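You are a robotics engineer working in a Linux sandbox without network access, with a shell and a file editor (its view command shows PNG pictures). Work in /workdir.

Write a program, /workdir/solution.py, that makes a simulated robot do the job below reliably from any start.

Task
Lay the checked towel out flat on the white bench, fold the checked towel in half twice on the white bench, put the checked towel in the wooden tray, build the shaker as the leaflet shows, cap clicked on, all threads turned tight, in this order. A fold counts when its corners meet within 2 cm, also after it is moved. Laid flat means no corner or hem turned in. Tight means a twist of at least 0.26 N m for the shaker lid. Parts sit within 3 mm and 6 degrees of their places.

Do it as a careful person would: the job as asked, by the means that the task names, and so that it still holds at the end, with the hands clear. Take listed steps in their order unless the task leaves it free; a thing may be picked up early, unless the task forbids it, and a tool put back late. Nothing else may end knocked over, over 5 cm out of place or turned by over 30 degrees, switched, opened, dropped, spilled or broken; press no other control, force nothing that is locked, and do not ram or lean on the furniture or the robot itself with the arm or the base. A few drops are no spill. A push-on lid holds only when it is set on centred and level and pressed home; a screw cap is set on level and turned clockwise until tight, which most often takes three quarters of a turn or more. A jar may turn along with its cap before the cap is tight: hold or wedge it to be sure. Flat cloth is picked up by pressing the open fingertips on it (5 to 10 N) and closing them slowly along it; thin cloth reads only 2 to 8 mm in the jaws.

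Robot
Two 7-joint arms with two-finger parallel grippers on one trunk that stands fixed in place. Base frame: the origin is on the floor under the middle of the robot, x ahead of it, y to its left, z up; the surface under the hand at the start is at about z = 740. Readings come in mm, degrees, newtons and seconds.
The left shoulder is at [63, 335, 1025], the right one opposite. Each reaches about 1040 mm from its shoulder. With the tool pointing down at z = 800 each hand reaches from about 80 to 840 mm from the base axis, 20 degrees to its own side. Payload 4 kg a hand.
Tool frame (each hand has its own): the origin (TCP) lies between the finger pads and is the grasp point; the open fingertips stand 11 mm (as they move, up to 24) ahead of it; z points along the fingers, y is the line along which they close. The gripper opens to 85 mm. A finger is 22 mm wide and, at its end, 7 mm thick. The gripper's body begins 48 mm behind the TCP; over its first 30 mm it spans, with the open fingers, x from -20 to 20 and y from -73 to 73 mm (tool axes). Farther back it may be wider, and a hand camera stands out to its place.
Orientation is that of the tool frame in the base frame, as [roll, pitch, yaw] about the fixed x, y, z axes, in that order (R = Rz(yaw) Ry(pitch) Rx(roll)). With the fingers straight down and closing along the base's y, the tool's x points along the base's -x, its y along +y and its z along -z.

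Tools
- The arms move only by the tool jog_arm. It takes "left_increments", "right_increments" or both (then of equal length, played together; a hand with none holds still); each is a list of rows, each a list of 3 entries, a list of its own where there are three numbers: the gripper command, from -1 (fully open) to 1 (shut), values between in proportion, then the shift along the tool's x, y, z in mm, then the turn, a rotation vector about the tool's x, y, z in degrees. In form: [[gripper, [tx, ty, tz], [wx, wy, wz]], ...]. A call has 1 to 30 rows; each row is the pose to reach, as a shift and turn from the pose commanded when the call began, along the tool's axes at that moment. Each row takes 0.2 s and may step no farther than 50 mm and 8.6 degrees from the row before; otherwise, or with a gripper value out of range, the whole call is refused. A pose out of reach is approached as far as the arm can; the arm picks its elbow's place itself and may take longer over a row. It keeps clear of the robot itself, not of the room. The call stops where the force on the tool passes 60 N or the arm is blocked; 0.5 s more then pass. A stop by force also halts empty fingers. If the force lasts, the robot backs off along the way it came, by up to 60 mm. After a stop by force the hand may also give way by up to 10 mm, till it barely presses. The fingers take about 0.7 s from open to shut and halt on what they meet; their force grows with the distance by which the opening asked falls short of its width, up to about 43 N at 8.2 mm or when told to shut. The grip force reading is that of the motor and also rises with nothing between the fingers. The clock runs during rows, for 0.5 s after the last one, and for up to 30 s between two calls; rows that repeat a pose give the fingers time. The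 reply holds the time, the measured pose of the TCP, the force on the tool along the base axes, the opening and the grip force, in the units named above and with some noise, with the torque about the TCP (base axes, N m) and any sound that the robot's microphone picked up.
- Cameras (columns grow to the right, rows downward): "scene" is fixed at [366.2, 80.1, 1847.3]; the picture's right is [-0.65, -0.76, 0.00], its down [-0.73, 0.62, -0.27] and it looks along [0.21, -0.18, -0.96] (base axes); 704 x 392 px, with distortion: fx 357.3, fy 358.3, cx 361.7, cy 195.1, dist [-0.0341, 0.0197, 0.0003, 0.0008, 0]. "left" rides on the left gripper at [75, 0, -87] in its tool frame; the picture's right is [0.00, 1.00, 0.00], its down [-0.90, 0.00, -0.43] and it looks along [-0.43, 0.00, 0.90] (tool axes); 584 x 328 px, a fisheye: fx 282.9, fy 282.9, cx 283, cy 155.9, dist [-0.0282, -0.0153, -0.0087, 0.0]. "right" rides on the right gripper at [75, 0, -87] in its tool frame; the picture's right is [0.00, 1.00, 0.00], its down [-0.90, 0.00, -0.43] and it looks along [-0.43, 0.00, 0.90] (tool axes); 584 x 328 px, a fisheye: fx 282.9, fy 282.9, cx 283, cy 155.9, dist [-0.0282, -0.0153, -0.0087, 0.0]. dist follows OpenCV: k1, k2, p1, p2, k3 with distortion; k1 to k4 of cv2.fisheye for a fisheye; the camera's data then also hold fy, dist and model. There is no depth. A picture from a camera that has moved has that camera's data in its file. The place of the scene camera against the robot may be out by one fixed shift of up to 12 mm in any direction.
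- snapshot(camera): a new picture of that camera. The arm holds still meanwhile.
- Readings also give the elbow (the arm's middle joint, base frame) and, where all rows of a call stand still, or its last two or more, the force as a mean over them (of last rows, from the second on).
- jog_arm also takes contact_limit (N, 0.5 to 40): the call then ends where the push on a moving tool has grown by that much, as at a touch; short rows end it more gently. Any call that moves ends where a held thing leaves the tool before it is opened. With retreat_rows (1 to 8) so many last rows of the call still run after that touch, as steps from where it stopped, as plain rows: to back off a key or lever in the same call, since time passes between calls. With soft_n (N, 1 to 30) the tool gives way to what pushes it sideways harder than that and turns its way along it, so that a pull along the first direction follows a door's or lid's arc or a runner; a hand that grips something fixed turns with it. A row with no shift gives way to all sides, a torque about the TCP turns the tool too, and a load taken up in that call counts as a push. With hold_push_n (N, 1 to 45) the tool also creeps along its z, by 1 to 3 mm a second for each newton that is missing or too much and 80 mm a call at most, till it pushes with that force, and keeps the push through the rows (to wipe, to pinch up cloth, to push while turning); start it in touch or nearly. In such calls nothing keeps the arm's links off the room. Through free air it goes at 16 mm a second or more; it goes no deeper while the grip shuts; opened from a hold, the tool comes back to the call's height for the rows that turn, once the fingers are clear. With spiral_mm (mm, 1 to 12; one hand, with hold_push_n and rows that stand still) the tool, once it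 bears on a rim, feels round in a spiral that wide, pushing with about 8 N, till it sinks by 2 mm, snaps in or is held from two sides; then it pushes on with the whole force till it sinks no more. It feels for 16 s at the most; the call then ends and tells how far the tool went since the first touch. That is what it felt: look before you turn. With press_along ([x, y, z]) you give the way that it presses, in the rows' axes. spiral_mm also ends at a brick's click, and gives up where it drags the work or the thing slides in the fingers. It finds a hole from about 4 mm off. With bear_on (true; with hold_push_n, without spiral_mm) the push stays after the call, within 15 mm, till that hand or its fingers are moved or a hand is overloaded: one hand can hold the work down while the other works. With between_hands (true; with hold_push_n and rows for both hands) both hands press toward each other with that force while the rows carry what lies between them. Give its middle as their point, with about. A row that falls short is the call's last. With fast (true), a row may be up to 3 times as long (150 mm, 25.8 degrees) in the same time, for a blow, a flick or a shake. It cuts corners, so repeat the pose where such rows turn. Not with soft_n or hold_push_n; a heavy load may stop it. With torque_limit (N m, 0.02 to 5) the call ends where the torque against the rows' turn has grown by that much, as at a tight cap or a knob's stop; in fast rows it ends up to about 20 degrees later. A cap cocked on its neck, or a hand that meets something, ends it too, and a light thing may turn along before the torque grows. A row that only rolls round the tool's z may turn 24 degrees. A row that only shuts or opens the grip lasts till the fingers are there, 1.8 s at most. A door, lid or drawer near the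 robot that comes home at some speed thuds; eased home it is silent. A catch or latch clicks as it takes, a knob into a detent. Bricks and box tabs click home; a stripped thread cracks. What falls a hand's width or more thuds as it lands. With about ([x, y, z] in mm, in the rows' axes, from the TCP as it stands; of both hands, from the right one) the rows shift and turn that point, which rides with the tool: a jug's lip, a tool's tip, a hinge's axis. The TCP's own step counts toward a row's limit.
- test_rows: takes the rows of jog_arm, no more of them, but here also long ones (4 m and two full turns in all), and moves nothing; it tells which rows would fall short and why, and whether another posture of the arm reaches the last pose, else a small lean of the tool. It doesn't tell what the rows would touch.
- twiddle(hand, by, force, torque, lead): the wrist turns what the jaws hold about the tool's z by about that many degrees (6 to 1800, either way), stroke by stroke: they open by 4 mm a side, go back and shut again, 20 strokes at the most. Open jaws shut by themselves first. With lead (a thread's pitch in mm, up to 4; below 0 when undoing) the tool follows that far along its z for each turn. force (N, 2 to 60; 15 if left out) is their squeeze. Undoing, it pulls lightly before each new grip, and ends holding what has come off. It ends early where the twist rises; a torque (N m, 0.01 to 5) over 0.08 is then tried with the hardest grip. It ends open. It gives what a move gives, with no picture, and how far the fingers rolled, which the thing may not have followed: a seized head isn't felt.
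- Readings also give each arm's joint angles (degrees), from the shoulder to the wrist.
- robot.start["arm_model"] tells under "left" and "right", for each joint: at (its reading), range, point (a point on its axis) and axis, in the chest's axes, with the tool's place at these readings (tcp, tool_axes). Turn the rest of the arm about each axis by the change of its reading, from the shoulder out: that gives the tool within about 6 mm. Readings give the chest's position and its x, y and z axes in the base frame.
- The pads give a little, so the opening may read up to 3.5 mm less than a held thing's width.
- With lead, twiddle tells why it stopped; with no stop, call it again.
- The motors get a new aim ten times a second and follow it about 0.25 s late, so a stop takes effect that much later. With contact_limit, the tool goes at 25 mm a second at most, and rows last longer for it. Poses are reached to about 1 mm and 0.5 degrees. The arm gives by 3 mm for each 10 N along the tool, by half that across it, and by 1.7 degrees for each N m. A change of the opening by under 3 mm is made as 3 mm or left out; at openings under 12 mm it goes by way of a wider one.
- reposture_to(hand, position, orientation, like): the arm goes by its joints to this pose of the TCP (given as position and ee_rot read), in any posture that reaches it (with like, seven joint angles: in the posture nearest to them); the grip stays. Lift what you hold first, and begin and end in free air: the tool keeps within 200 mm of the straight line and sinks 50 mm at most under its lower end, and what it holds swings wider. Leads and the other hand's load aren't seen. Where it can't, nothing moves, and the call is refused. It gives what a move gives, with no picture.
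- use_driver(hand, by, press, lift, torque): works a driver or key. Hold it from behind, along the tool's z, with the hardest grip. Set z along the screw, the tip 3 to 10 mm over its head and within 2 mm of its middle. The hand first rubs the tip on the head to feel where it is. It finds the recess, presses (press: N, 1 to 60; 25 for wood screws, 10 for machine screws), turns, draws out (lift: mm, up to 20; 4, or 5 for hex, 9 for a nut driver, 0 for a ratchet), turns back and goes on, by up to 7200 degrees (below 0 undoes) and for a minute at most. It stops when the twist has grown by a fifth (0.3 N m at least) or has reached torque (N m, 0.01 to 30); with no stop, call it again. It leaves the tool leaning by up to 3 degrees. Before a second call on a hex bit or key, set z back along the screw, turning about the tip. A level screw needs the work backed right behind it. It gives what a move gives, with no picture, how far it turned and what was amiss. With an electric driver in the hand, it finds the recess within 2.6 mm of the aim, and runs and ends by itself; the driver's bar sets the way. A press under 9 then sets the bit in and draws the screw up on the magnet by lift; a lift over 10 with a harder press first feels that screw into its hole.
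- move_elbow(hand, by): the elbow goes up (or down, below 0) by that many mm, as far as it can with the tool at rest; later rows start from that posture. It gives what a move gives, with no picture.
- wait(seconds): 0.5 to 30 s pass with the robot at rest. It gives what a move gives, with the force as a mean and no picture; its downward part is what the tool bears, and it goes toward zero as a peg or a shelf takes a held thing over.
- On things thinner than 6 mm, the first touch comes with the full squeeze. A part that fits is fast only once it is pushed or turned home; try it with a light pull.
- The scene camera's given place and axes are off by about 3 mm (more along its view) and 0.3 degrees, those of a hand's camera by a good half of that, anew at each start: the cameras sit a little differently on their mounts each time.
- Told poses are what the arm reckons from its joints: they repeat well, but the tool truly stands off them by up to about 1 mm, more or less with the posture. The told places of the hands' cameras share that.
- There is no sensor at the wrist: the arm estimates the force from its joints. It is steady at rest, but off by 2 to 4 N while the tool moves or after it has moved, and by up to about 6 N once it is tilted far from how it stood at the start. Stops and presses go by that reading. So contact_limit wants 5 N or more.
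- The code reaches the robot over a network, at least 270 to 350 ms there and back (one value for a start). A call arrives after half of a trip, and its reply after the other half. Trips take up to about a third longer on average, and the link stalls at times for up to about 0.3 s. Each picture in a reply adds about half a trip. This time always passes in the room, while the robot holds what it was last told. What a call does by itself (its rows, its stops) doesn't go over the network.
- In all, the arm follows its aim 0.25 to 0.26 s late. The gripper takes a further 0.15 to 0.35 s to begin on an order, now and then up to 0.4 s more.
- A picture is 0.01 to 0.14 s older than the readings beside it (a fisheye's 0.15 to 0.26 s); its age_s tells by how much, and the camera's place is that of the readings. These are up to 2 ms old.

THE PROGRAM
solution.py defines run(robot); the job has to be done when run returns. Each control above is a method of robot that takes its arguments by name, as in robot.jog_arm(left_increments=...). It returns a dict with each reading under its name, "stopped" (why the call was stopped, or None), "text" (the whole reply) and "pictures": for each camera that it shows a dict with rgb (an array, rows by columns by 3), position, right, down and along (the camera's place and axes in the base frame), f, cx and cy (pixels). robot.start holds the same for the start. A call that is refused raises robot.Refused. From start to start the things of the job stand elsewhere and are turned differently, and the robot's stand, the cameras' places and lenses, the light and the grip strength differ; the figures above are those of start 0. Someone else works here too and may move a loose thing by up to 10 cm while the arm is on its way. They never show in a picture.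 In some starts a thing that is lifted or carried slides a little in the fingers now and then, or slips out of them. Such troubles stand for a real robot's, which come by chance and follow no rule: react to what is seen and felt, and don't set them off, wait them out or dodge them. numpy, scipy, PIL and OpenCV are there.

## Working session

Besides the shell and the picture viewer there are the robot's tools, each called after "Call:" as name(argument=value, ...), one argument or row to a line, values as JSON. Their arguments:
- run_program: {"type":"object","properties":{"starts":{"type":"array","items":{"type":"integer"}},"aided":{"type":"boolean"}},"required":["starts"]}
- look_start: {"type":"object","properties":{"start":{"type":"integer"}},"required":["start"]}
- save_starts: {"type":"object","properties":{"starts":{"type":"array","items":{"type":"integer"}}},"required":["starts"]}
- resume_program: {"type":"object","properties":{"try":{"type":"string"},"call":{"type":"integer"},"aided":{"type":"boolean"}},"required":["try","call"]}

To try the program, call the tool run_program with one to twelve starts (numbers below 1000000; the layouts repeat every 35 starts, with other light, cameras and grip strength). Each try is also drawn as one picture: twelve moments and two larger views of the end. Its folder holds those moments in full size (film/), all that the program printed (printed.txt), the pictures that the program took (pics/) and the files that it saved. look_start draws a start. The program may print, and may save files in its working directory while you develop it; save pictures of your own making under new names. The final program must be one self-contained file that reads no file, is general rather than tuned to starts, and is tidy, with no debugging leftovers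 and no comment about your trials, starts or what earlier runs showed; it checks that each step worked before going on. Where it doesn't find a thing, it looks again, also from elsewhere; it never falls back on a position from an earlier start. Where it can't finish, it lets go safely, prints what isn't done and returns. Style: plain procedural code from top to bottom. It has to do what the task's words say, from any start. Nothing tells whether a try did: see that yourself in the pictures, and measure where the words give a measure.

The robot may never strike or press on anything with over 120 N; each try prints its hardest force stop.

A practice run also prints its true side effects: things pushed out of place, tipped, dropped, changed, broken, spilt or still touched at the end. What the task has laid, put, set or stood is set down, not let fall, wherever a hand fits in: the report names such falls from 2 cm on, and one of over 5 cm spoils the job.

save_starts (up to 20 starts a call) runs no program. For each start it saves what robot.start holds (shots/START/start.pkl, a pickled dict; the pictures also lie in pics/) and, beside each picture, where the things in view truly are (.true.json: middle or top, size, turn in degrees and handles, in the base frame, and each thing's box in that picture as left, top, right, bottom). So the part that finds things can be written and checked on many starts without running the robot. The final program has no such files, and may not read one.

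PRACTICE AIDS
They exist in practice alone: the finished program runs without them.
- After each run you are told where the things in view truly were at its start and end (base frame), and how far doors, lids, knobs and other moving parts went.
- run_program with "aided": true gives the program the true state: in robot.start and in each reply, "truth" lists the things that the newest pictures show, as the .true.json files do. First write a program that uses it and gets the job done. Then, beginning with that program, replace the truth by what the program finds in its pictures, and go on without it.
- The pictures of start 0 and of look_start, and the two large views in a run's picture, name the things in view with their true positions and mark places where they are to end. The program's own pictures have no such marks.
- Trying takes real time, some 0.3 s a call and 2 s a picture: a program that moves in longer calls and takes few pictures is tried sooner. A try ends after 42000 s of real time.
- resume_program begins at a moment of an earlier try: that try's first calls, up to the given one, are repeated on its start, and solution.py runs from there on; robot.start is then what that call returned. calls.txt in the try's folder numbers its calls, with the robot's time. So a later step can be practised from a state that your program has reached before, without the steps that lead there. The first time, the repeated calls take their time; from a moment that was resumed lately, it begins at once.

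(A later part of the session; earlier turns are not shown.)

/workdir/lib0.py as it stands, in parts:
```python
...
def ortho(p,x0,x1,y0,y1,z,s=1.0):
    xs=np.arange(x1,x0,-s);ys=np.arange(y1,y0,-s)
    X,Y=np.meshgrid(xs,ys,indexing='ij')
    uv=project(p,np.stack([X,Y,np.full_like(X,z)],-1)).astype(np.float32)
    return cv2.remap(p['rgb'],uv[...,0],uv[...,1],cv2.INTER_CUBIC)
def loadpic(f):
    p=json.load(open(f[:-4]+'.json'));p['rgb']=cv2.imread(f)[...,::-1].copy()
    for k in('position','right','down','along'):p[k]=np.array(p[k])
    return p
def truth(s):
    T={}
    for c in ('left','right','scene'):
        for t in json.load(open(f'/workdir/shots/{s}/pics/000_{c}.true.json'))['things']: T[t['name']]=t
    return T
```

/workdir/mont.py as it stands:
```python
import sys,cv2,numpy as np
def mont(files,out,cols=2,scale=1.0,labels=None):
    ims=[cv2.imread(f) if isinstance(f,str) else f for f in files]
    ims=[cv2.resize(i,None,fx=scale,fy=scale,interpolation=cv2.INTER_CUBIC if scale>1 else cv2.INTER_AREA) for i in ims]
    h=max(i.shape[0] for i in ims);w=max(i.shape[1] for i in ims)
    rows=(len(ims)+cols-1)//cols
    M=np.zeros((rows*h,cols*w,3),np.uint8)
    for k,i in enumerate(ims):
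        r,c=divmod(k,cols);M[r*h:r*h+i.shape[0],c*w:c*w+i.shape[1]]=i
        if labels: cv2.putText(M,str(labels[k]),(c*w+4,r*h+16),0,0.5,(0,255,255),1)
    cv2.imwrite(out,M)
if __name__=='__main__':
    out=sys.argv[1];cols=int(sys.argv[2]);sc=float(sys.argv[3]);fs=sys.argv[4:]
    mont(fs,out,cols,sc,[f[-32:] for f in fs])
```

View /tmp/m.png

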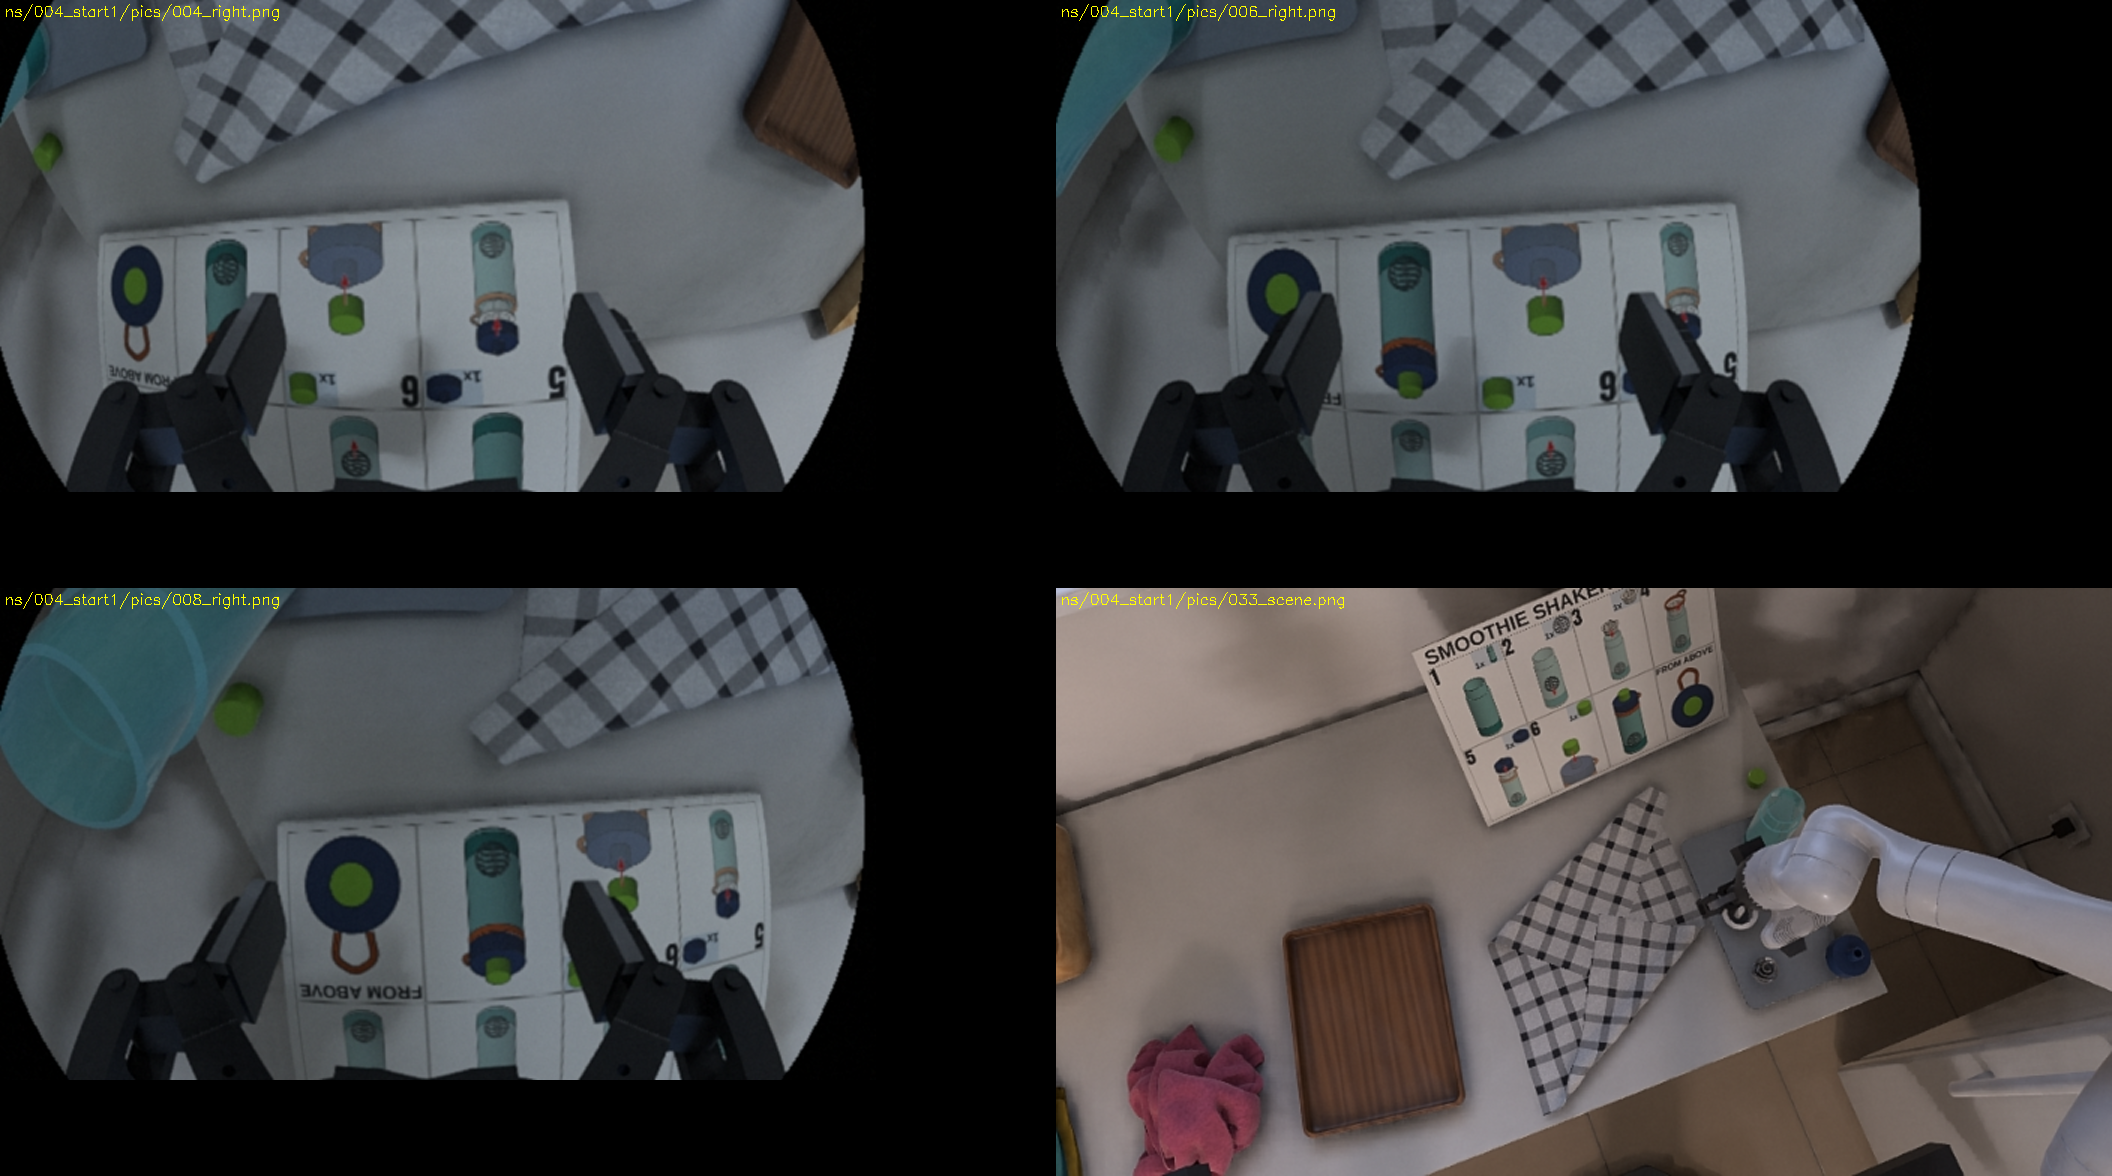

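View /tmp/m2.png

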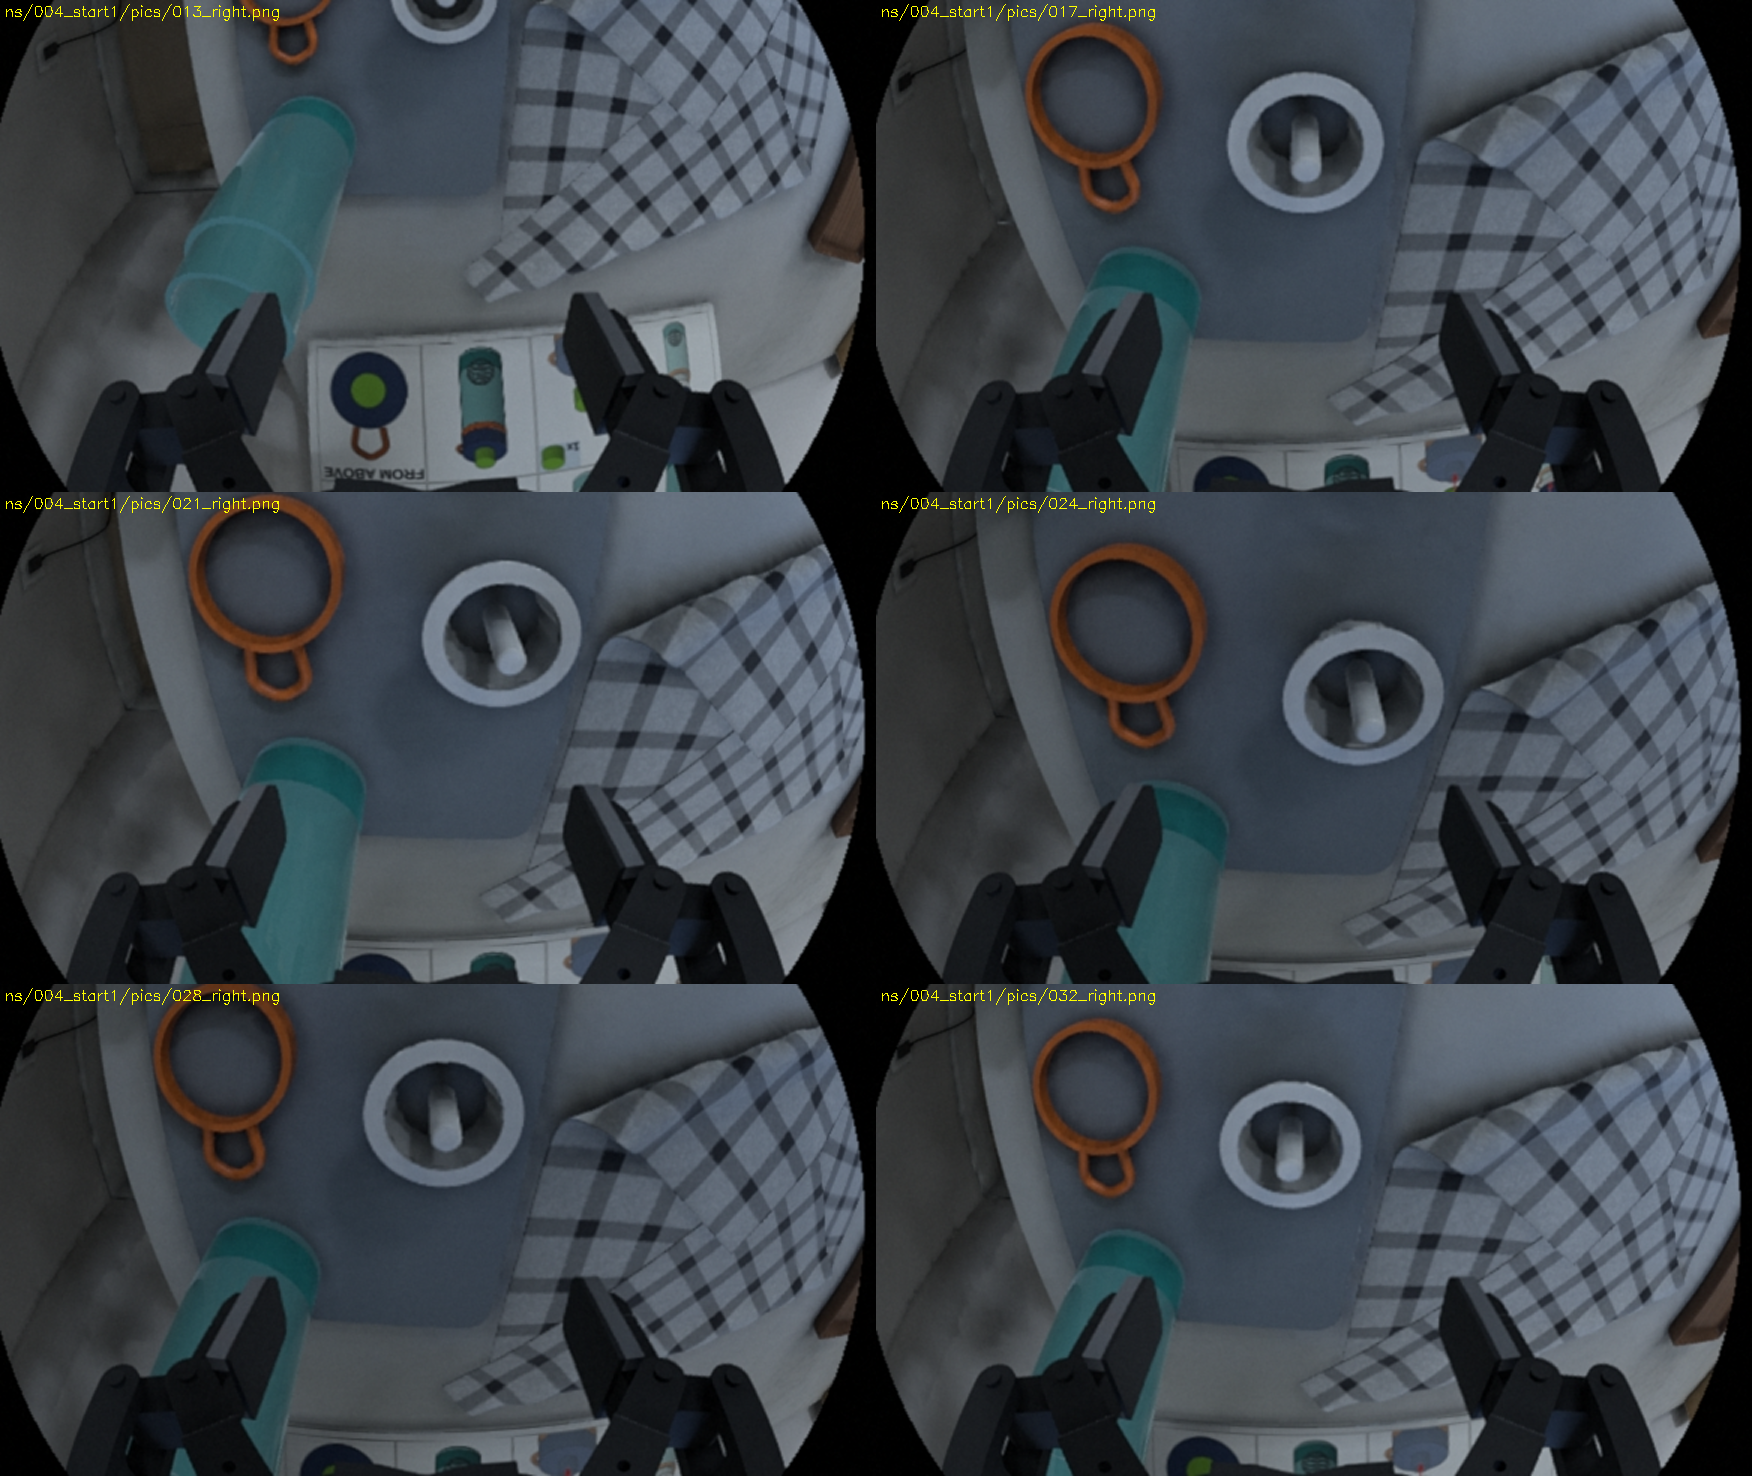

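View /workdir/runs/004_start1/film.png

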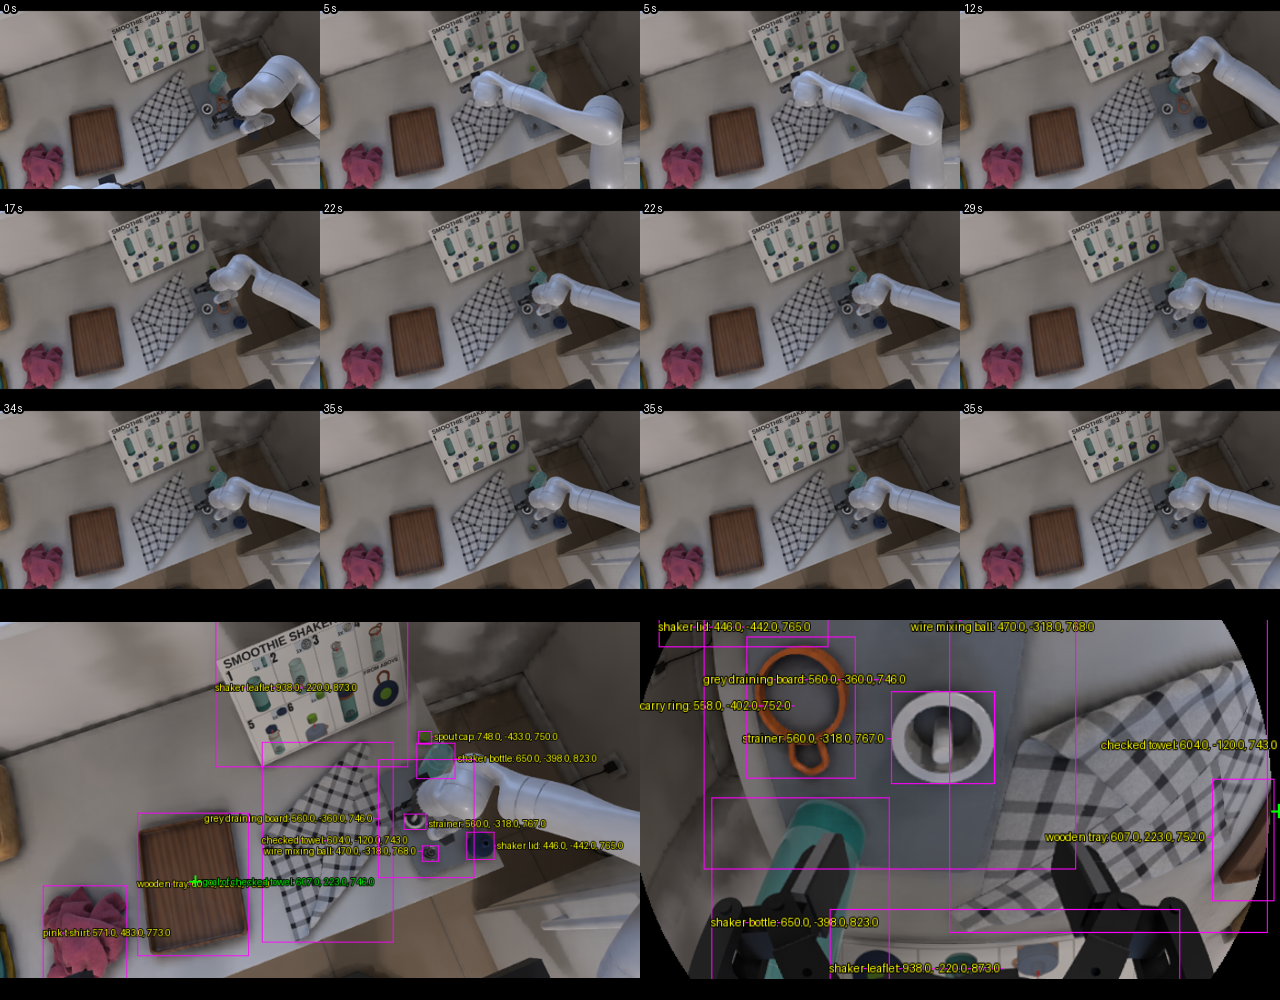

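```bash
cd /workdir; python3 mont.py /tmp/m.png 2 1 shots/{9,15,17,14,18,20}/pics/000_scene.png; cat runs/004_start1/calls.txt | tr '\n' ';'; python3 - <<'E'
import pickle
for s in range(35):
    st=pickle.load(open(f'shots/{s}/start.pkl','rb'))
    print(s,st['left_joint angles'],st['right_joint angles'],st['right_elbow'],st['pictures']['scene']['position'].astype(int),st['pictures']['scene']['f'],st['pictures']['right']['f'],st['pictures']['right']['rgb'].shape[:2])
E
```

```text
1 1.8 s jog_arm;2 5.3 s jog_arm;3 5.7 s snapshot;4 7.3 s jog_arm;5 7.6 s snapshot;6 9.2 s jog_arm;7 9.6 s snapshot;8 12.1 s jog_arm;9 14.1 s jog_arm;10 15.4 s jog_arm;11 15.8 s snapshot;12 17.1 s jog_arm;13 18.6 s jog_arm;14 18.9 s snapshot;15 21.1 s jog_arm;16 22.4 s jog_arm;17 22.8 s snapshot;18 24.9 s jog_arm;19 26.2 s jog_arm;20 26.5 s snapshot;21 28.7 s jog_arm;22 30.8 s jog_arm;23 31.2 s snapshot;24 32.6 s jog_arm;25 33.7 s jog_arm;26 34.1 s snapshot;27 34.6 s snapshot;0 [29.5, 24.0, -8.6, 58.9, 3.5, 97.3, 143.1] [-30.9, 19.8, -52.7, 83.7, 15.7, 84.2, 158.3] [174.1, -407.0, 1422.1] [ 366   80 1847] 357.3 282.9 (328, 584)
1 [29.7, 8.5, -7.9, 78.6, 1.2, 93.0, 142.5] [-38.7, 23.4, -67.1, 81.0, 21.5, 89.3, 153.2] [180.0, -437.9, 1413.0] [ 373  -20 1840] 510.3 282.9 (328, 584)
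2 [21.3, 23.8, -19.7, 71.1, 7.8, 86.4, 140.0] [65.7, 19.3, 101.6, 88.5, -19.0, 95.2, -145.4] [130.9, -202.8, 1420.0] [ 400   54 1824] 402.6 282.9 (328, 584)
3 [34.3, 26.1, -3.4, 52.8, 1.6, 101.0, 143.0] [-47.2, 20.8, -71.6, 78.9, 19.7, 93.9, 158.2] [149.9, -441.9, 1420.2] [ 286  -81 1806] 517.9 282.9 (328, 584)
4 [27.2, 24.6, -13.3, 55.9, 5.6, 100.0, 141.7] [-36.3, 24.0, -65.7, 80.6, 21.6, 89.0, 152.3] [188.1, -435.2, 1412.0] [ 199   32 1803] 425.5 282.9 (328, 584)
5 [19.5, 24.7, -22.5, 74.6, 9.3, 82.4, 138.6] [113.2, -30.8, 80.4, 90.3, 30.5, 94.7, 148.3] [153.1, -519.1, 1389.1] [ 248   -9 1777] 488.6 282.9 (328, 584)
6 [25.5, 14.9, -21.4, 71.0, 5.4, 95.1, 134.2] [-53.8, 14.4, -82.7, 89.9, 14.4, 88.3, 151.1] [109.2, -415.9, 1434.0] [ 313  -68 1855] 517.9 282.9 (328, 584)
7 [20.2, 35.7, -20.5, 51.5, 11.8, 94.5, 143.8] [59.1, 20.9, 83.2, 84.2, -20.7, 92.9, -157.6] [148.9, -202.0, 1415.8] [ 347  -41 1821] 501.0 282.9 (328, 584)
8 [5.2, 22.1, -56.9, 72.1, 18.4, 95.1, 121.6] [36.2, 20.6, 62.3, 84.8, -18.2, 85.5, -154.0] [189.1, -245.9, 1416.8] [ 274    5 1838] 517.9 282.9 (328, 584)
9 [35.4, 44.7, -4.6, 33.7, 3.3, 101.6, 141.9] [115.0, -33.9, 73.8, 83.7, 33.6, 104.2, 144.9] [165.9, -533.9, 1377.0] [ 339 -903 1418] 431.5 282.9 (328, 584)
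10 [24.5, 43.7, -14.9, 40.9, 10.3, 96.3, 145.8] [61.6, 16.6, 85.0, 88.9, -16.5, 89.5, -156.6] [130.0, -224.0, 1425.9] [ 222  -36 1844] 517.9 282.9 (328, 584)
11 [43.0, 33.9, 2.9, 39.6, -1.7, 106.5, 139.0] [23.3, 15.6, 55.1, 93.2, -13.1, 78.0, -146.4] [171.9, -291.2, 1428.9] [ 193  -16 1804] 517.9 282.9 (328, 584)
12 [9.7, 20.3, -28.4, 78.8, 9.5, 83.3, 142.3] [-36.6, 24.3, -65.8, 82.3, 22.1, 87.4, 151.8] [189.9, -437.9, 1410.9] [ 237    9 1801] 470.6 282.9 (328, 584)
13 [14.6, 21.0, -23.6, 76.7, 8.3, 83.9, 142.3] [65.4, 13.8, 91.4, 85.9, -13.7, 94.3, -154.9] [115.2, -237.9, 1432.0] [ 257   27 1871] 477.1 282.9 (328, 584)
14 [14.6, 21.0, -23.6, 76.0, 8.2, 84.8, 142.3] [-31.7, 5.8, -50.0, 84.1, 4.2, 92.0, 162.0] [87.9, -356.2, 1444.1] [ 112    3 2161] 517.9 282.9 (328, 584)
15 [24.4, 37.1, -15.6, 46.8, 9.4, 97.0, 144.3] [-35.2, 18.6, -55.9, 81.9, 15.3, 87.3, 160.1] [160.8, -411.0, 1425.0] [ 252 -809 1960] 517.9 282.9 (328, 584)
16 [40.1, 30.3, 1.7, 45.9, -0.8, 103.7, 141.2] [29.6, 16.2, 66.4, 83.3, -14.9, 90.1, -144.2] [171.1, -277.1, 1426.9] [ 299  -91 1840] 517.9 282.9 (328, 584)
17 [40.8, 34.5, -3.7, 38.9, 2.1, 106.7, 136.8] [20.8, 19.8, 58.9, 77.3, -16.8, 92.2, -144.0] [201.0, -286.0, 1418.9] [ 223  702 1211] 402.7 282.9 (328, 584)
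18 [4.2, 19.0, -34.3, 74.4, 10.7, 89.7, 142.9] [45.9, 21.6, 68.1, 84.7, -20.1, 87.1, -158.3] [178.0, -220.9, 1413.8] [ 163  168 2168] 517.9 282.9 (328, 584)
19 [19.5, 35.2, -20.5, 53.4, 11.7, 93.1, 144.2] [43.2, 9.5, 69.7, 92.7, -9.0, 83.9, -152.8] [122.1, -285.1, 1439.1] [ 295 -149 1825] 517.9 282.9 (328, 584)
20 [39.5, 33.3, -4.5, 40.9, 2.5, 105.9, 137.4] [38.0, 18.0, 62.6, 86.2, -16.0, 85.5, -155.2] [171.9, -254.0, 1423.1] [ 169  650 1416] 409.1 282.9 (328, 584)
21 [25.8, 26.0, -18.2, 54.3, 8.1, 100.7, 139.3] [36.3, 27.3, 74.3, 90.0, -26.5, 82.8, -140.3] [226.0, -221.0, 1396.0] [ 211  153 2140] 517.9 282.9 (328, 584)
22 [46.1, 12.6, 7.8, 75.7, -1.7, 91.8, 141.6] [30.8, 22.0, 59.8, 83.1, -18.9, 85.6, -151.5] [204.0, -254.0, 1413.1] [ 323  -80 1822] 504.5 282.9 (328, 584)
23 [33.9, 30.5, -12.0, 48.7, 6.2, 101.3, 136.9] [25.9, 14.3, 61.0, 79.2, -12.5, 93.6, -146.5] [161.9, -289.9, 1430.8] [ 380 -225 1843] 517.9 282.9 (328, 584)
24 [18.8, 34.7, -20.9, 53.0, 11.8, 94.0, 144.6] [119.7, -31.4, 81.4, 83.7, 31.6, 99.7, 146.2] [175.0, -510.1, 1386.9] [ 231   -6 1827] 404.5 282.9 (328, 584)
25 [30.1, 24.7, -8.3, 55.4, 3.5, 100.0, 142.9] [118.3, -27.5, 72.6, 92.4, 26.2, 95.6, 135.0] [158.0, -492.2, 1401.1] [ 392   -8 1838] 517.9 282.9 (328, 584)
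26 [35.6, 28.4, -4.6, 49.2, 2.2, 102.4, 140.9] [-46.8, 28.1, -78.2, 88.0, 27.5, 86.2, 148.2] [184.1, -477.9, 1399.1] [ 381  -55 1829] 517.9 282.9 (328, 584)
27 [6.7, 16.7, -27.7, 75.8, 7.7, 89.3, 146.6] [-25.2, 17.2, -41.5, 87.6, 11.4, 79.4, 163.0] [166.0, -388.1, 1428.1] [ 149   -3 2157] 517.9 282.9 (328, 584)
28 [27.2, 27.7, -19.2, 52.1, 9.1, 101.2, 137.6] [61.1, 23.1, 90.1, 87.2, -23.1, 92.7, -152.0] [152.9, -186.2, 1409.2] [ 257  607 1425] 388.5 282.9 (328, 584)
29 [6.9, 15.6, -26.0, 73.1, 6.8, 92.8, 148.3] [-19.6, 19.9, -40.5, 84.4, 12.9, 80.5, 158.6] [189.1, -383.0, 1421.9] [ 130 -592 1975] 517.9 282.9 (328, 584)
30 [21.0, 22.1, -18.3, 67.0, 6.8, 92.0, 142.2] [-50.6, 31.5, -88.9, 83.2, 31.6, 95.2, 145.1] [186.8, -503.1, 1386.9] [  55   25 2162] 517.9 282.9 (328, 584)
31 [36.0, 28.1, -3.1, 49.7, 1.6, 102.3, 141.5] [-46.5, 20.7, -67.3, 88.7, 19.2, 83.3, 158.3] [152.0, -440.1, 1420.0] [ 314  556 1552] 349.2 282.9 (328, 584)
32 [7.0, 21.1, -32.2, 80.6, 11.2, 81.5, 140.9] [47.1, 25.7, 69.6, 85.3, -24.0, 85.6, -157.6] [195.1, -199.2, 1402.0] [ 408  -35 1854] 517.9 282.9 (328, 584)
33 [30.3, 18.8, -18.2, 85.2, 5.9, 77.1, 131.1] [33.2, 21.1, 70.9, 81.0, -20.0, 91.7, -144.2] [197.0, -252.1, 1415.0] [ 213  121 2143] 517.9 282.9 (328, 584)
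34 [4.5, 19.1, -31.0, 86.4, 10.0, 77.2, 143.7] [-17.9, 21.3, -41.3, 83.1, 14.0, 80.9, 156.4] [199.2, -382.0, 1417.7] [ 325   41 1820] 517.9 282.9 (328, 584)
```

View /tmp/m.png

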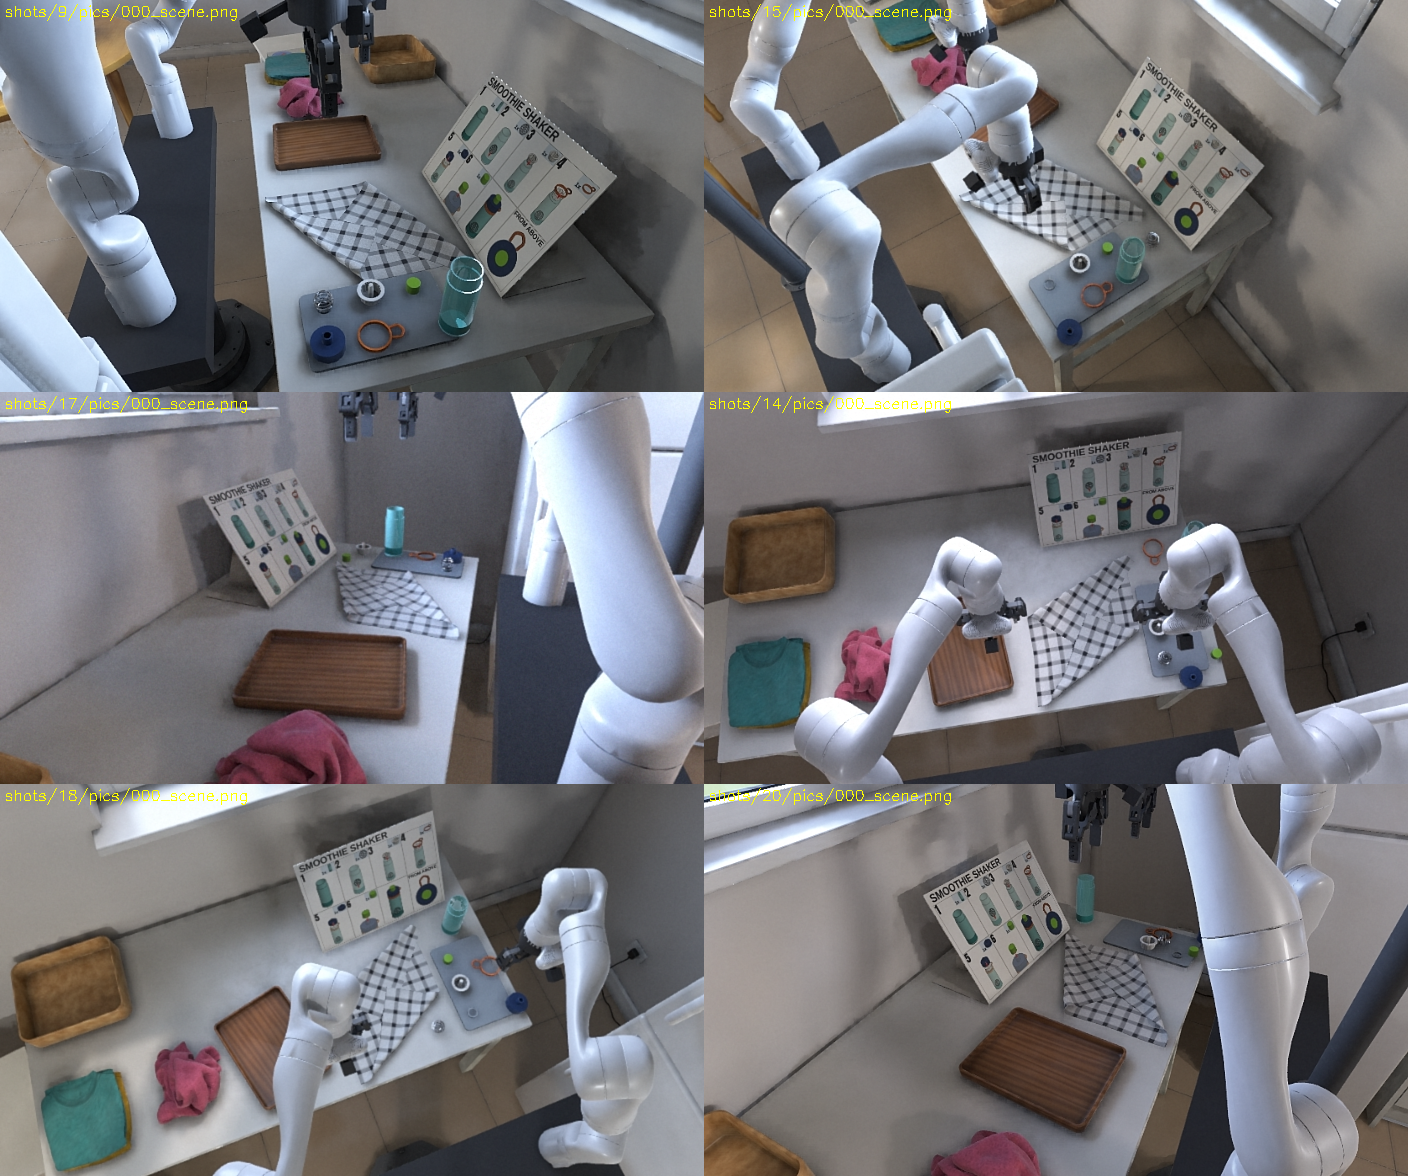

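```bash
cd /workdir
cat > base.py <<'E'
import math
import time
import numpy as np
import cv2
from scipy.spatial.transform import Rotation as Rot
from scipy.optimize import least_squares

S = {}
LOG = open("log.txt", "w")
T0 = time.time()


def log(*a):
    print(*a, file=LOG, flush=True)


def rotz(deg):
    return Rot.from_euler("z", deg, degrees=True).as_matrix()


def rotv(v):
    return Rot.from_rotvec(np.asarray(v, float), degrees=True).as_matrix()


def down(yaw):
    return rotz(yaw) @ np.diag([1.0, -1.0, -1.0])


def note(reply, hands=("left", "right")):
    S["last"] = reply
    S["n"] = S.get("n", 0) + 1
    for h in hands:
        log(S["n"], "t", reply["t"], "w%.0f" % (time.time() - T0), h[0], reply[h + "_position"], reply[h + "_ee_rot"], "F", reply[h + "_force"], "M", reply[h + "_moment"], "gap", reply[h + "_finger_gap"], reply[h + "_finger_force"], "q", [round(v) for v in reply[h + "_joint angles"]], "el", [round(v) for v in reply[h + "_elbow"]], reply["stopped"] or "")
    for line in reply["text"].split("\n"):
        if not line.startswith(("t:", "left_", "right_", "chest", "left joints allow", "right joints allow")):
            log("    >>", line)
    return reply


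def pos(hand):
    return np.array(S["last"][hand + "_position"], float)


def rot(hand):
    return Rot.from_euler("xyz", S["last"][hand + "_ee_rot"], degrees=True).as_matrix()


def gap(hand):
    return S["last"][hand + "_finger_gap"]


def force(hand):
    return np.array(S["last"][hand + "_force"], float)


def joints(hand):
    return np.array(S["last"][hand + "_joint angles"], float)


def grip_for(mm):
    return float(np.clip(1 - 2 * mm / 85.0, -1, 1))


def forward(hand, q):
    m = S["model"][hand]
    r, t = np.eye(3), np.array(S["chest"], float)
    points = []
    for a, p, at, qi in zip(m["axis"], m["point"], m["at"], q):
        p = np.array(p)
        points.append(r @ p + t)
        ri = rotv(np.array(a) / np.linalg.norm(a) * (qi - at))
        t = t + r @ (p - ri @ p)
        r = r @ ri
    return r @ np.array(m["tcp"]) + t, r @ np.array(m["tool_axes"]).T, points


def posture(hand, p, r, q0=None):
    lim = np.array(S["model"][hand]["range"])
    best = None
    sh = np.array(S["model"][hand]["point"][1])
    az = math.degrees(math.atan2(p[1] - sh[1], p[0] - sh[0]))
    sign = S["model"][hand]["axis"][0][2]
    for q7 in ((0, 110, -110) if q0 is None else (None,)):
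        start = np.array([az * sign, 25, 0, 85, 0, 70, q7], float) if q0 is None else np.clip(q0, lim[:, 0] + 4, lim[:, 1] - 4)

        def res(q):
            pp, rr, _ = forward(hand, q)
            return np.r_[pp - p, 5 * Rot.from_matrix(rr @ r.T).as_rotvec(degrees=True), 0.05 * q[2]]
        f = least_squares(res, start, bounds=(lim[:, 0] + 3, lim[:, 1] - 3), max_nfev=40)
        if best is None or f.cost < best.cost - 0.1:
            best = f
        if best.cost < 0.05:
            break
    return best.x, best.cost


def repose(hand, p, r):
    q, cost = posture(hand, np.array(p, float), r)
    log("repose", hand, np.round(q), round(cost, 2))
    return note(S["robot"].reposture_to(hand=hand, position=[float(v) for v in p], orientation=[float(v) for v in Rot.from_matrix(r).as_euler("xyz", degrees=True)], like=[float(v) for v in q]), [hand])


def rows_for(hand, path):
    p0, r0 = pos(hand), rot(hand)
    return [[grip_for(g), [float(v) for v in r0.T @ (p - p0)], [float(v) for v in Rot.from_matrix(r0.T @ r).as_rotvec(degrees=True)]] for p, r, g in path]


def play(paths, **kw):
    n = len(next(iter(paths.values())))
    for i in range(0, n, 30):
        note(S["robot"].jog_arm(**{h + "_increments": rows_for(h, pa[i:i + 30]) for h, pa in paths.items()}, **kw), list(paths))
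        for h, pa in paths.items():
            S[h] = pa[i:i + 30][-1][2]
        if S["last"]["stopped"]:
            break
    return S["last"]


def line(p0, r0, p, r, g, step=45, n=None):
    w = Rot.from_matrix(r @ r0.T).as_rotvec(degrees=True)
    n = n or max(1, math.ceil(np.linalg.norm(p - p0) / step), math.ceil(np.linalg.norm(w) / 7.5))
    return [(p0 + (p - p0) * k / n, rotv(w * k / n) @ r0, g) for k in range(1, n + 1)]


def move(hand, p=None, r=None, g=None, step=45, **kw):
    p0, r0 = pos(hand), rot(hand)
    return play({hand: line(p0, r0, p0 if p is None else np.array(p, float), r0 if r is None else r, S[hand] if g is None else g, step)}, **kw)


def snap(cam):
    S["n"] = S.get("n", 0) + 1
    log(S["n"], "snap", cam)
    return S["robot"].snapshot(camera=cam)["pictures"][cam]


def init(robot):
    S.update(robot=robot, last=robot.start, model=MODEL0 if "arm_model" not in robot.start else robot.start["arm_model"], chest=robot.start["chest position"])
    for h in ("left", "right"):
        S[h] = gap(h) if gap(h) > 8 else 0
E
python3 - <<'E'
import pickle
m=pickle.load(open('shots/0/start.pkl','rb'))['arm_model']
open('base.py','a').write('\n\nMODEL0 = '+repr(m)+'\n')
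E
cat > /tmp/k.py <<'E'
import sys;sys.path.insert(0,'/workdir')
from base import *
import pickle
class R: pass
for s in range(0,35):
    r=R();r.start=pickle.load(open(f'/workdir/shots/{s}/start.pkl','rb'));init(r)
    q,c=posture('right',np.array([480,-300,1080.]),down(90))
    q0=joints('right')
    el=np.array([forward('right',q0+(q-q0)*t)[2][3] for t in np.linspace(0,1,11)])
    tc=np.array([forward('right',q0+(q-q0)*t)[0] for t in np.linspace(0,1,11)])
    if s<10 or s in(24,25,30):print(s,np.round(q),round(c,2),'elbow y',el[0,1].round(),el[:,1].min().round(),'tcp',tc.min(0).round(),tc.max(0).round())
for h in('left','right'):
  for yaw in(-90,0,90):
    q,c=posture(h,np.array([550,-100,760.]),down(yaw));print(h,yaw,np.round(q),round(c,2),forward(h,q)[2][3].round())
E
cd /tmp; python3 k.py
```

```text
0 [ 4. 15. -0. 82.  0. 82. 86.] 0.0 elbow y -408.0 -408.0 tcp [ 462. -300. 1071.] [ 480. -286. 1083.]
1 [ 4. 15. -0. 83.  0. 82. 86.] 0.0 elbow y -438.0 -438.0 tcp [ 459. -300. 1071.] [ 480. -289. 1103.]
2 [ 4. 15. -0. 83.  0. 82. 86.] 0.0 elbow y -203.0 -328.0 tcp [ 393. -377. 1072.] [ 480. -300. 1137.]
3 [ 4. 15. -0. 83.  0. 82. 86.] 0.0 elbow y -442.0 -442.0 tcp [ 440. -320. 1079.] [ 480. -300. 1135.]
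4 [ 4. 15. -0. 83. -0. 82. 86.] 0.0 elbow y -435.0 -435.0 tcp [ 464. -300. 1070.] [ 480. -282. 1100.]
5 [ 4. 15. -0. 83. -0. 82. 86.] 0.0 elbow y -519.0 -519.0 tcp [ 396. -352. 1080.] [ 480. -292. 1198.]
6 [ 4. 15. -0. 82.  0. 82. 86.] 0.0 elbow y -416.0 -416.0 tcp [ 381. -300. 1078.] [ 480. -258. 1117.]
7 [ 4. 15. -0. 83. -0. 82. 86.] 0.0 elbow y -202.0 -328.0 tcp [ 442. -320. 1072.] [ 480. -300. 1120.]
8 [ 4. 15. -0. 83.  0. 82. 86.] 0.0 elbow y -246.0 -328.0 tcp [ 473. -378. 1065.] [ 480. -300. 1081.]
9 [ 4. 15. -0. 83. -0. 82. 86.] 0.0 elbow y -534.0 -534.0 tcp [ 380. -356. 1080.] [ 480. -285. 1227.]
24 [ 4. 15. -0. 82. -0. 82. 86.] 0.0 elbow y -511.0 -511.0 tcp [ 398. -338. 1080.] [ 480. -285. 1220.]
25 [ 4. 15. -0. 82.  0. 82. 86.] 0.0 elbow y -492.0 -492.0 tcp [ 371. -300. 1080.] [ 480. -260. 1187.]
30 [ 4. 15. -0. 82. -0. 82. 86.] 0.0 elbow y -503.0 -503.0 tcp [ 440. -319. 1055.] [ 480. -294. 1109.]
left -90 [41. 63. -0. 55.  0. 62. 49.] 0.0 [ 345.   88. 1217.]
left 0 [ 41.  63.   0.  55.   0.  62. -41.] 0.0 [ 345.   88. 1217.]
left 90 [  41.   63.    0.   55.    0.   62. -131.] 0.0 [ 345.   88. 1217.]
right -90 [  29.   50.    6.   86.   -7.   44. -110.] 0.06 [ 346. -180. 1295.]
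right 0 [ 25.  50.   0.  86.   0.  44. -25.] 0.0 [ 354. -199. 1295.]
right 90 [25. 50. -0. 86.  0. 44. 65.] 0.0 [ 355. -199. 1295.]
```

```bash
cd /workdir; cat > t2.py <<'E'
def tw():
    for t in S['last'].get('truth',[]):
        if t['name']=='checked towel': log('   TW',t['own_corners'],t['lies_open'],t['top_z'])
def run(robot):
    init(robot)
    repose('right',[480,-300,1080],down(90))
    repose('left',[480,200,1080],down(-90))
    move('right',[600,-190,1010],down(90))
    snap('right')
    B=np.array([636,-129,0.]);b=np.array([-.97,-.24,0])
    c=B+b*35
    yaw=math.degrees(math.atan2(b[1],b[0]))+90
    yaw=(yaw+90)%180-90
    move('left',[590,60,830],rotv([-35,0,0])@down(90))
    move('right',[c[0],c[1],800],down(yaw),g=35)
    snap('right')
    move('right',[c[0],c[1],750],contact_limit=5)
    snap('left')
    p,r=pos('right'),rot('right')
    play({'right':[(p,r,g) for g in (35,35,35,35)]},hold_push_n=6)
    p,r=pos('right'),rot('right')
    play({'right':[(p,r,g) for g in (31,27,23,19,15,11,7,3,0,0,0,0)]},hold_push_n=6)
    snap('left')
    move('right',pos('right')+[0,0,40],step=10)
    snap('left');snap('right');tw()
    move('right',pos('right')+[-30,-15,50],step=10)
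    snap('left');snap('scene');tw()
E
cat base.py t2.py > solution.py
```

```text
(no output)
```

Call:
run_program(
  starts=[1],
)

```text
start 1: the program ran to its end; ended at 41 s after 18 calls; force stops 0; side effects: checked towel is still touched; picture: runs/005_start1/film.png
truly, at the start (base frame, mm): checked towel middle [604.0, -120.0, 743.0], its own corners [[397.0, 43.0, 744.0], [636.0, -129.0, 743.0], [773.0, -298.0, 741.0], [538.0, -103.0, 742.0]], 57% lying open; white bench top [730.0, 210.0, 740.0], turned -90.0 degrees; linen tray top [607.0, 223.0, 746.0], turned -98.0 degrees; shaker bottle middle [650.0, -398.0, 823.0], turned -90.0 degrees; wire mixing ball middle [470.0, -318.0, 768.0], turned -90.0 degrees; strainer middle [560.0, -318.0, 767.0], turned -90.0 degrees; carry ring middle [558.0, -402.0, 752.0], turned -90.0 degrees; shaker lid middle [446.0, -442.0, 765.0], turned -126.0 degrees; spout cap middle [748.0, -433.0, 750.0], turned 161.0 degrees; grey draining board middle [560.0, -360.0, 746.0], turned -90.0 degrees
truly, at the end (base frame, mm): checked towel middle [590.0, -127.0, 759.0], its own corners [[408.0, 46.0, 756.0], [591.0, -154.0, 818.0], [726.0, -300.0, 741.0], [544.0, -159.0, 777.0]], 46% lying open; white bench top [730.0, 210.0, 740.0], turned -90.0 degrees; linen tray top [607.0, 223.0, 746.0], turned -98.0 degrees; shaker bottle middle [650.0, -398.0, 823.0], turned -90.0 degrees; wire mixing ball middle [470.0, -318.0, 768.0], turned -90.0 degrees; strainer middle [560.0, -318.0, 767.0], turned -90.0 degrees; carry ring middle [558.0, -402.0, 752.0], turned -90.0 degrees; shaker lid middle [446.0, -442.0, 765.0], turned -126.0 degrees; spout cap middle [748.0, -433.0, 750.0], turned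 161.0 degrees; wooden tray middle [607.0, 223.0, 752.0], turned -98.0 degrees; grey draining board middle [560.0, -360.0, 746.0], turned -90.0 degrees; shaker leaflet middle [938.0, -220.0, 873.0], turned -84.0 degrees; pink t-shirt middle [571.0, 483.0, 773.0], its own corners (two of the hem, then the upper outer ends) [[566.0, 485.0, 768.0], [570.0, 457.0, 741.0], [589.0, 532.0, 741.0], [615.0, 384.0, 741.0]], the middle of its top edge [643.0, 473.0, 742.0], 18% lying open
```

```bash
cd /workdir; ls runs/005_start1 runs/005_start1/pics | tr '\n' ' '; cat runs/005_start1/log.txt; python3 - <<'E'
from lib0 import *
from mont import mont
import glob
fs=sorted(glob.glob('runs/005_start1/pics/*.png'))[3:]
p=loadpic(fs[0]);cv2.imwrite('/tmp/o.png',ortho(p,360,880,-340,120,745,0.6)[...,::-1])
mont(fs[1:7],'/tmp/m.png',3,1.0,[f[-14:] for f in fs[1:7]])
E
```

```text
runs/005_start1: calls.txt film film.png log.txt pics printed.txt solution.py  runs/005_start1/pics: 000_left.json 000_left.png 000_right.json 000_right.png 000_scene.json 000_scene.png 005_right.json 005_right.png 010_right.json 010_right.png 012_left.json 012_left.png 016_left.json 016_left.png 019_left.json 019_left.png 020_right.json 020_right.png 022_left.json 022_left.png 023_scene.json 023_scene.png repose right [ 4. 15. -0. 83.  0. 82. 86.] 0.0
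1 t 4.3 w8 r [480.0, -300.6, 1079.9] [-179.9, -0.1, 90.1] F [-1.3, -1.6, -0.2] M [0.27, -0.15, -0.11] gap 85.0 0.1 q [2, 15, -2, 82, 0, 83, 86] el [170, -331, 1431] 
repose left [17. 18. -0. 79. -0. 83. 73.] 0.0
2 t 8.9 w17 l [479.8, 199.9, 1080.2] [-179.8, -0.2, -90.1] F [-2.0, -0.6, -0.7] M [0.04, -0.26, 0.07] gap 85.0 0.1 q [18, 17, 1, 79, 0, 83, 73] el [182, 297, 1426] 
3 t 11.4 w22 r [600.6, -190.2, 1011.4] [179.8, 0.1, 90.0] F [-2.0, -1.4, 2.0] M [0.23, -0.36, -0.02] gap 85.0 0.1 q [14, 36, -1, 62, 1, 82, 75] el [301, -277, 1366] 
4 snap right
5 t 17.9 w39 l [575.9, 79.5, 861.9] [-171.6, 32.9, 117.6] F [0.6, 0.3, -0.4] M [0.0, 0.1, -0.05] gap 85.0 0.0 q [-22, 99, -118, 95, 92, 85, 175] el [439, 503, 964] 
    >> left hand out of reach, approached as far as the arm can: row 22 (row 22: joint 7 at its end (1 is at the shoulder); short by 15.0 mm and 9.0 degrees)
6 t 24.0 w53 r [602.3, -137.9, 799.1] [-179.9, -0.1, -76.1] F [-1.8, -1.2, 1.7] M [0.1, -0.4, 0.18] gap 35.3 0.0 q [37, 53, 34, 78, -32, 59, -73] el [334, -130, 1274] 
7 snap right
8 t 27.1 w68 r [602.6, -136.6, 766.9] [-179.9, -0.1, -76.1] F [-0.8, -1.8, 3.7] M [0.25, -0.1, 0.11] gap 35.3 0.1 q [37, 56, 34, 78, -34, 56, -72] el [344, -122, 1256] stopped in row 2 (right hand): the force on the tool changed by as much as was asked; the commanded pose now lies on the row's line, as far along as the tool got
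    >> stopped in row 2 (right hand): the force on the tool changed by as much as was asked; the commanded pose now lies on the row's line, as far along as the tool got
9 snap left
10 t 29.4 w88 r [602.5, -136.8, 766.4] [-179.7, -0.1, -76.0] F [-1.5, -1.9, 5.9] M [0.41, -0.2, 0.18] gap 35.3 0.3 q [37, 56, 34, 79, -34, 55, -72] el [344, -123, 1256] 
11 t 33.7 w135 r [603.7, -136.7, 767.9] [-179.6, -0.1, -76.1] F [0.1, -1.5, 5.8] M [0.31, -0.27, 0.14] gap 2.8 40.0 q [37, 56, 34, 78, -34, 55, -72] el [343, -123, 1257] 
12 snap left
13 t 36.0 w156 r [601.8, -137.0, 803.4] [-179.9, -0.1, -76.1] F [-0.6, -0.5, 1.6] M [0.18, -0.15, -0.01] gap 2.8 39.4 q [38, 53, 35, 77, -32, 60, -73] el [332, -128, 1275] 
14 snap left
15 snap right
16 t 39.4 w182 r [571.7, -151.9, 853.6] [-179.9, -0.1, -76.1] F [0.2, -1.7, 1.8] M [0.2, -0.08, -0.02] gap 2.8 39.6 q [40, 46, 37, 83, -29, 61, -73] el [297, -142, 1317] 
17 snap left
18 snap scene
```

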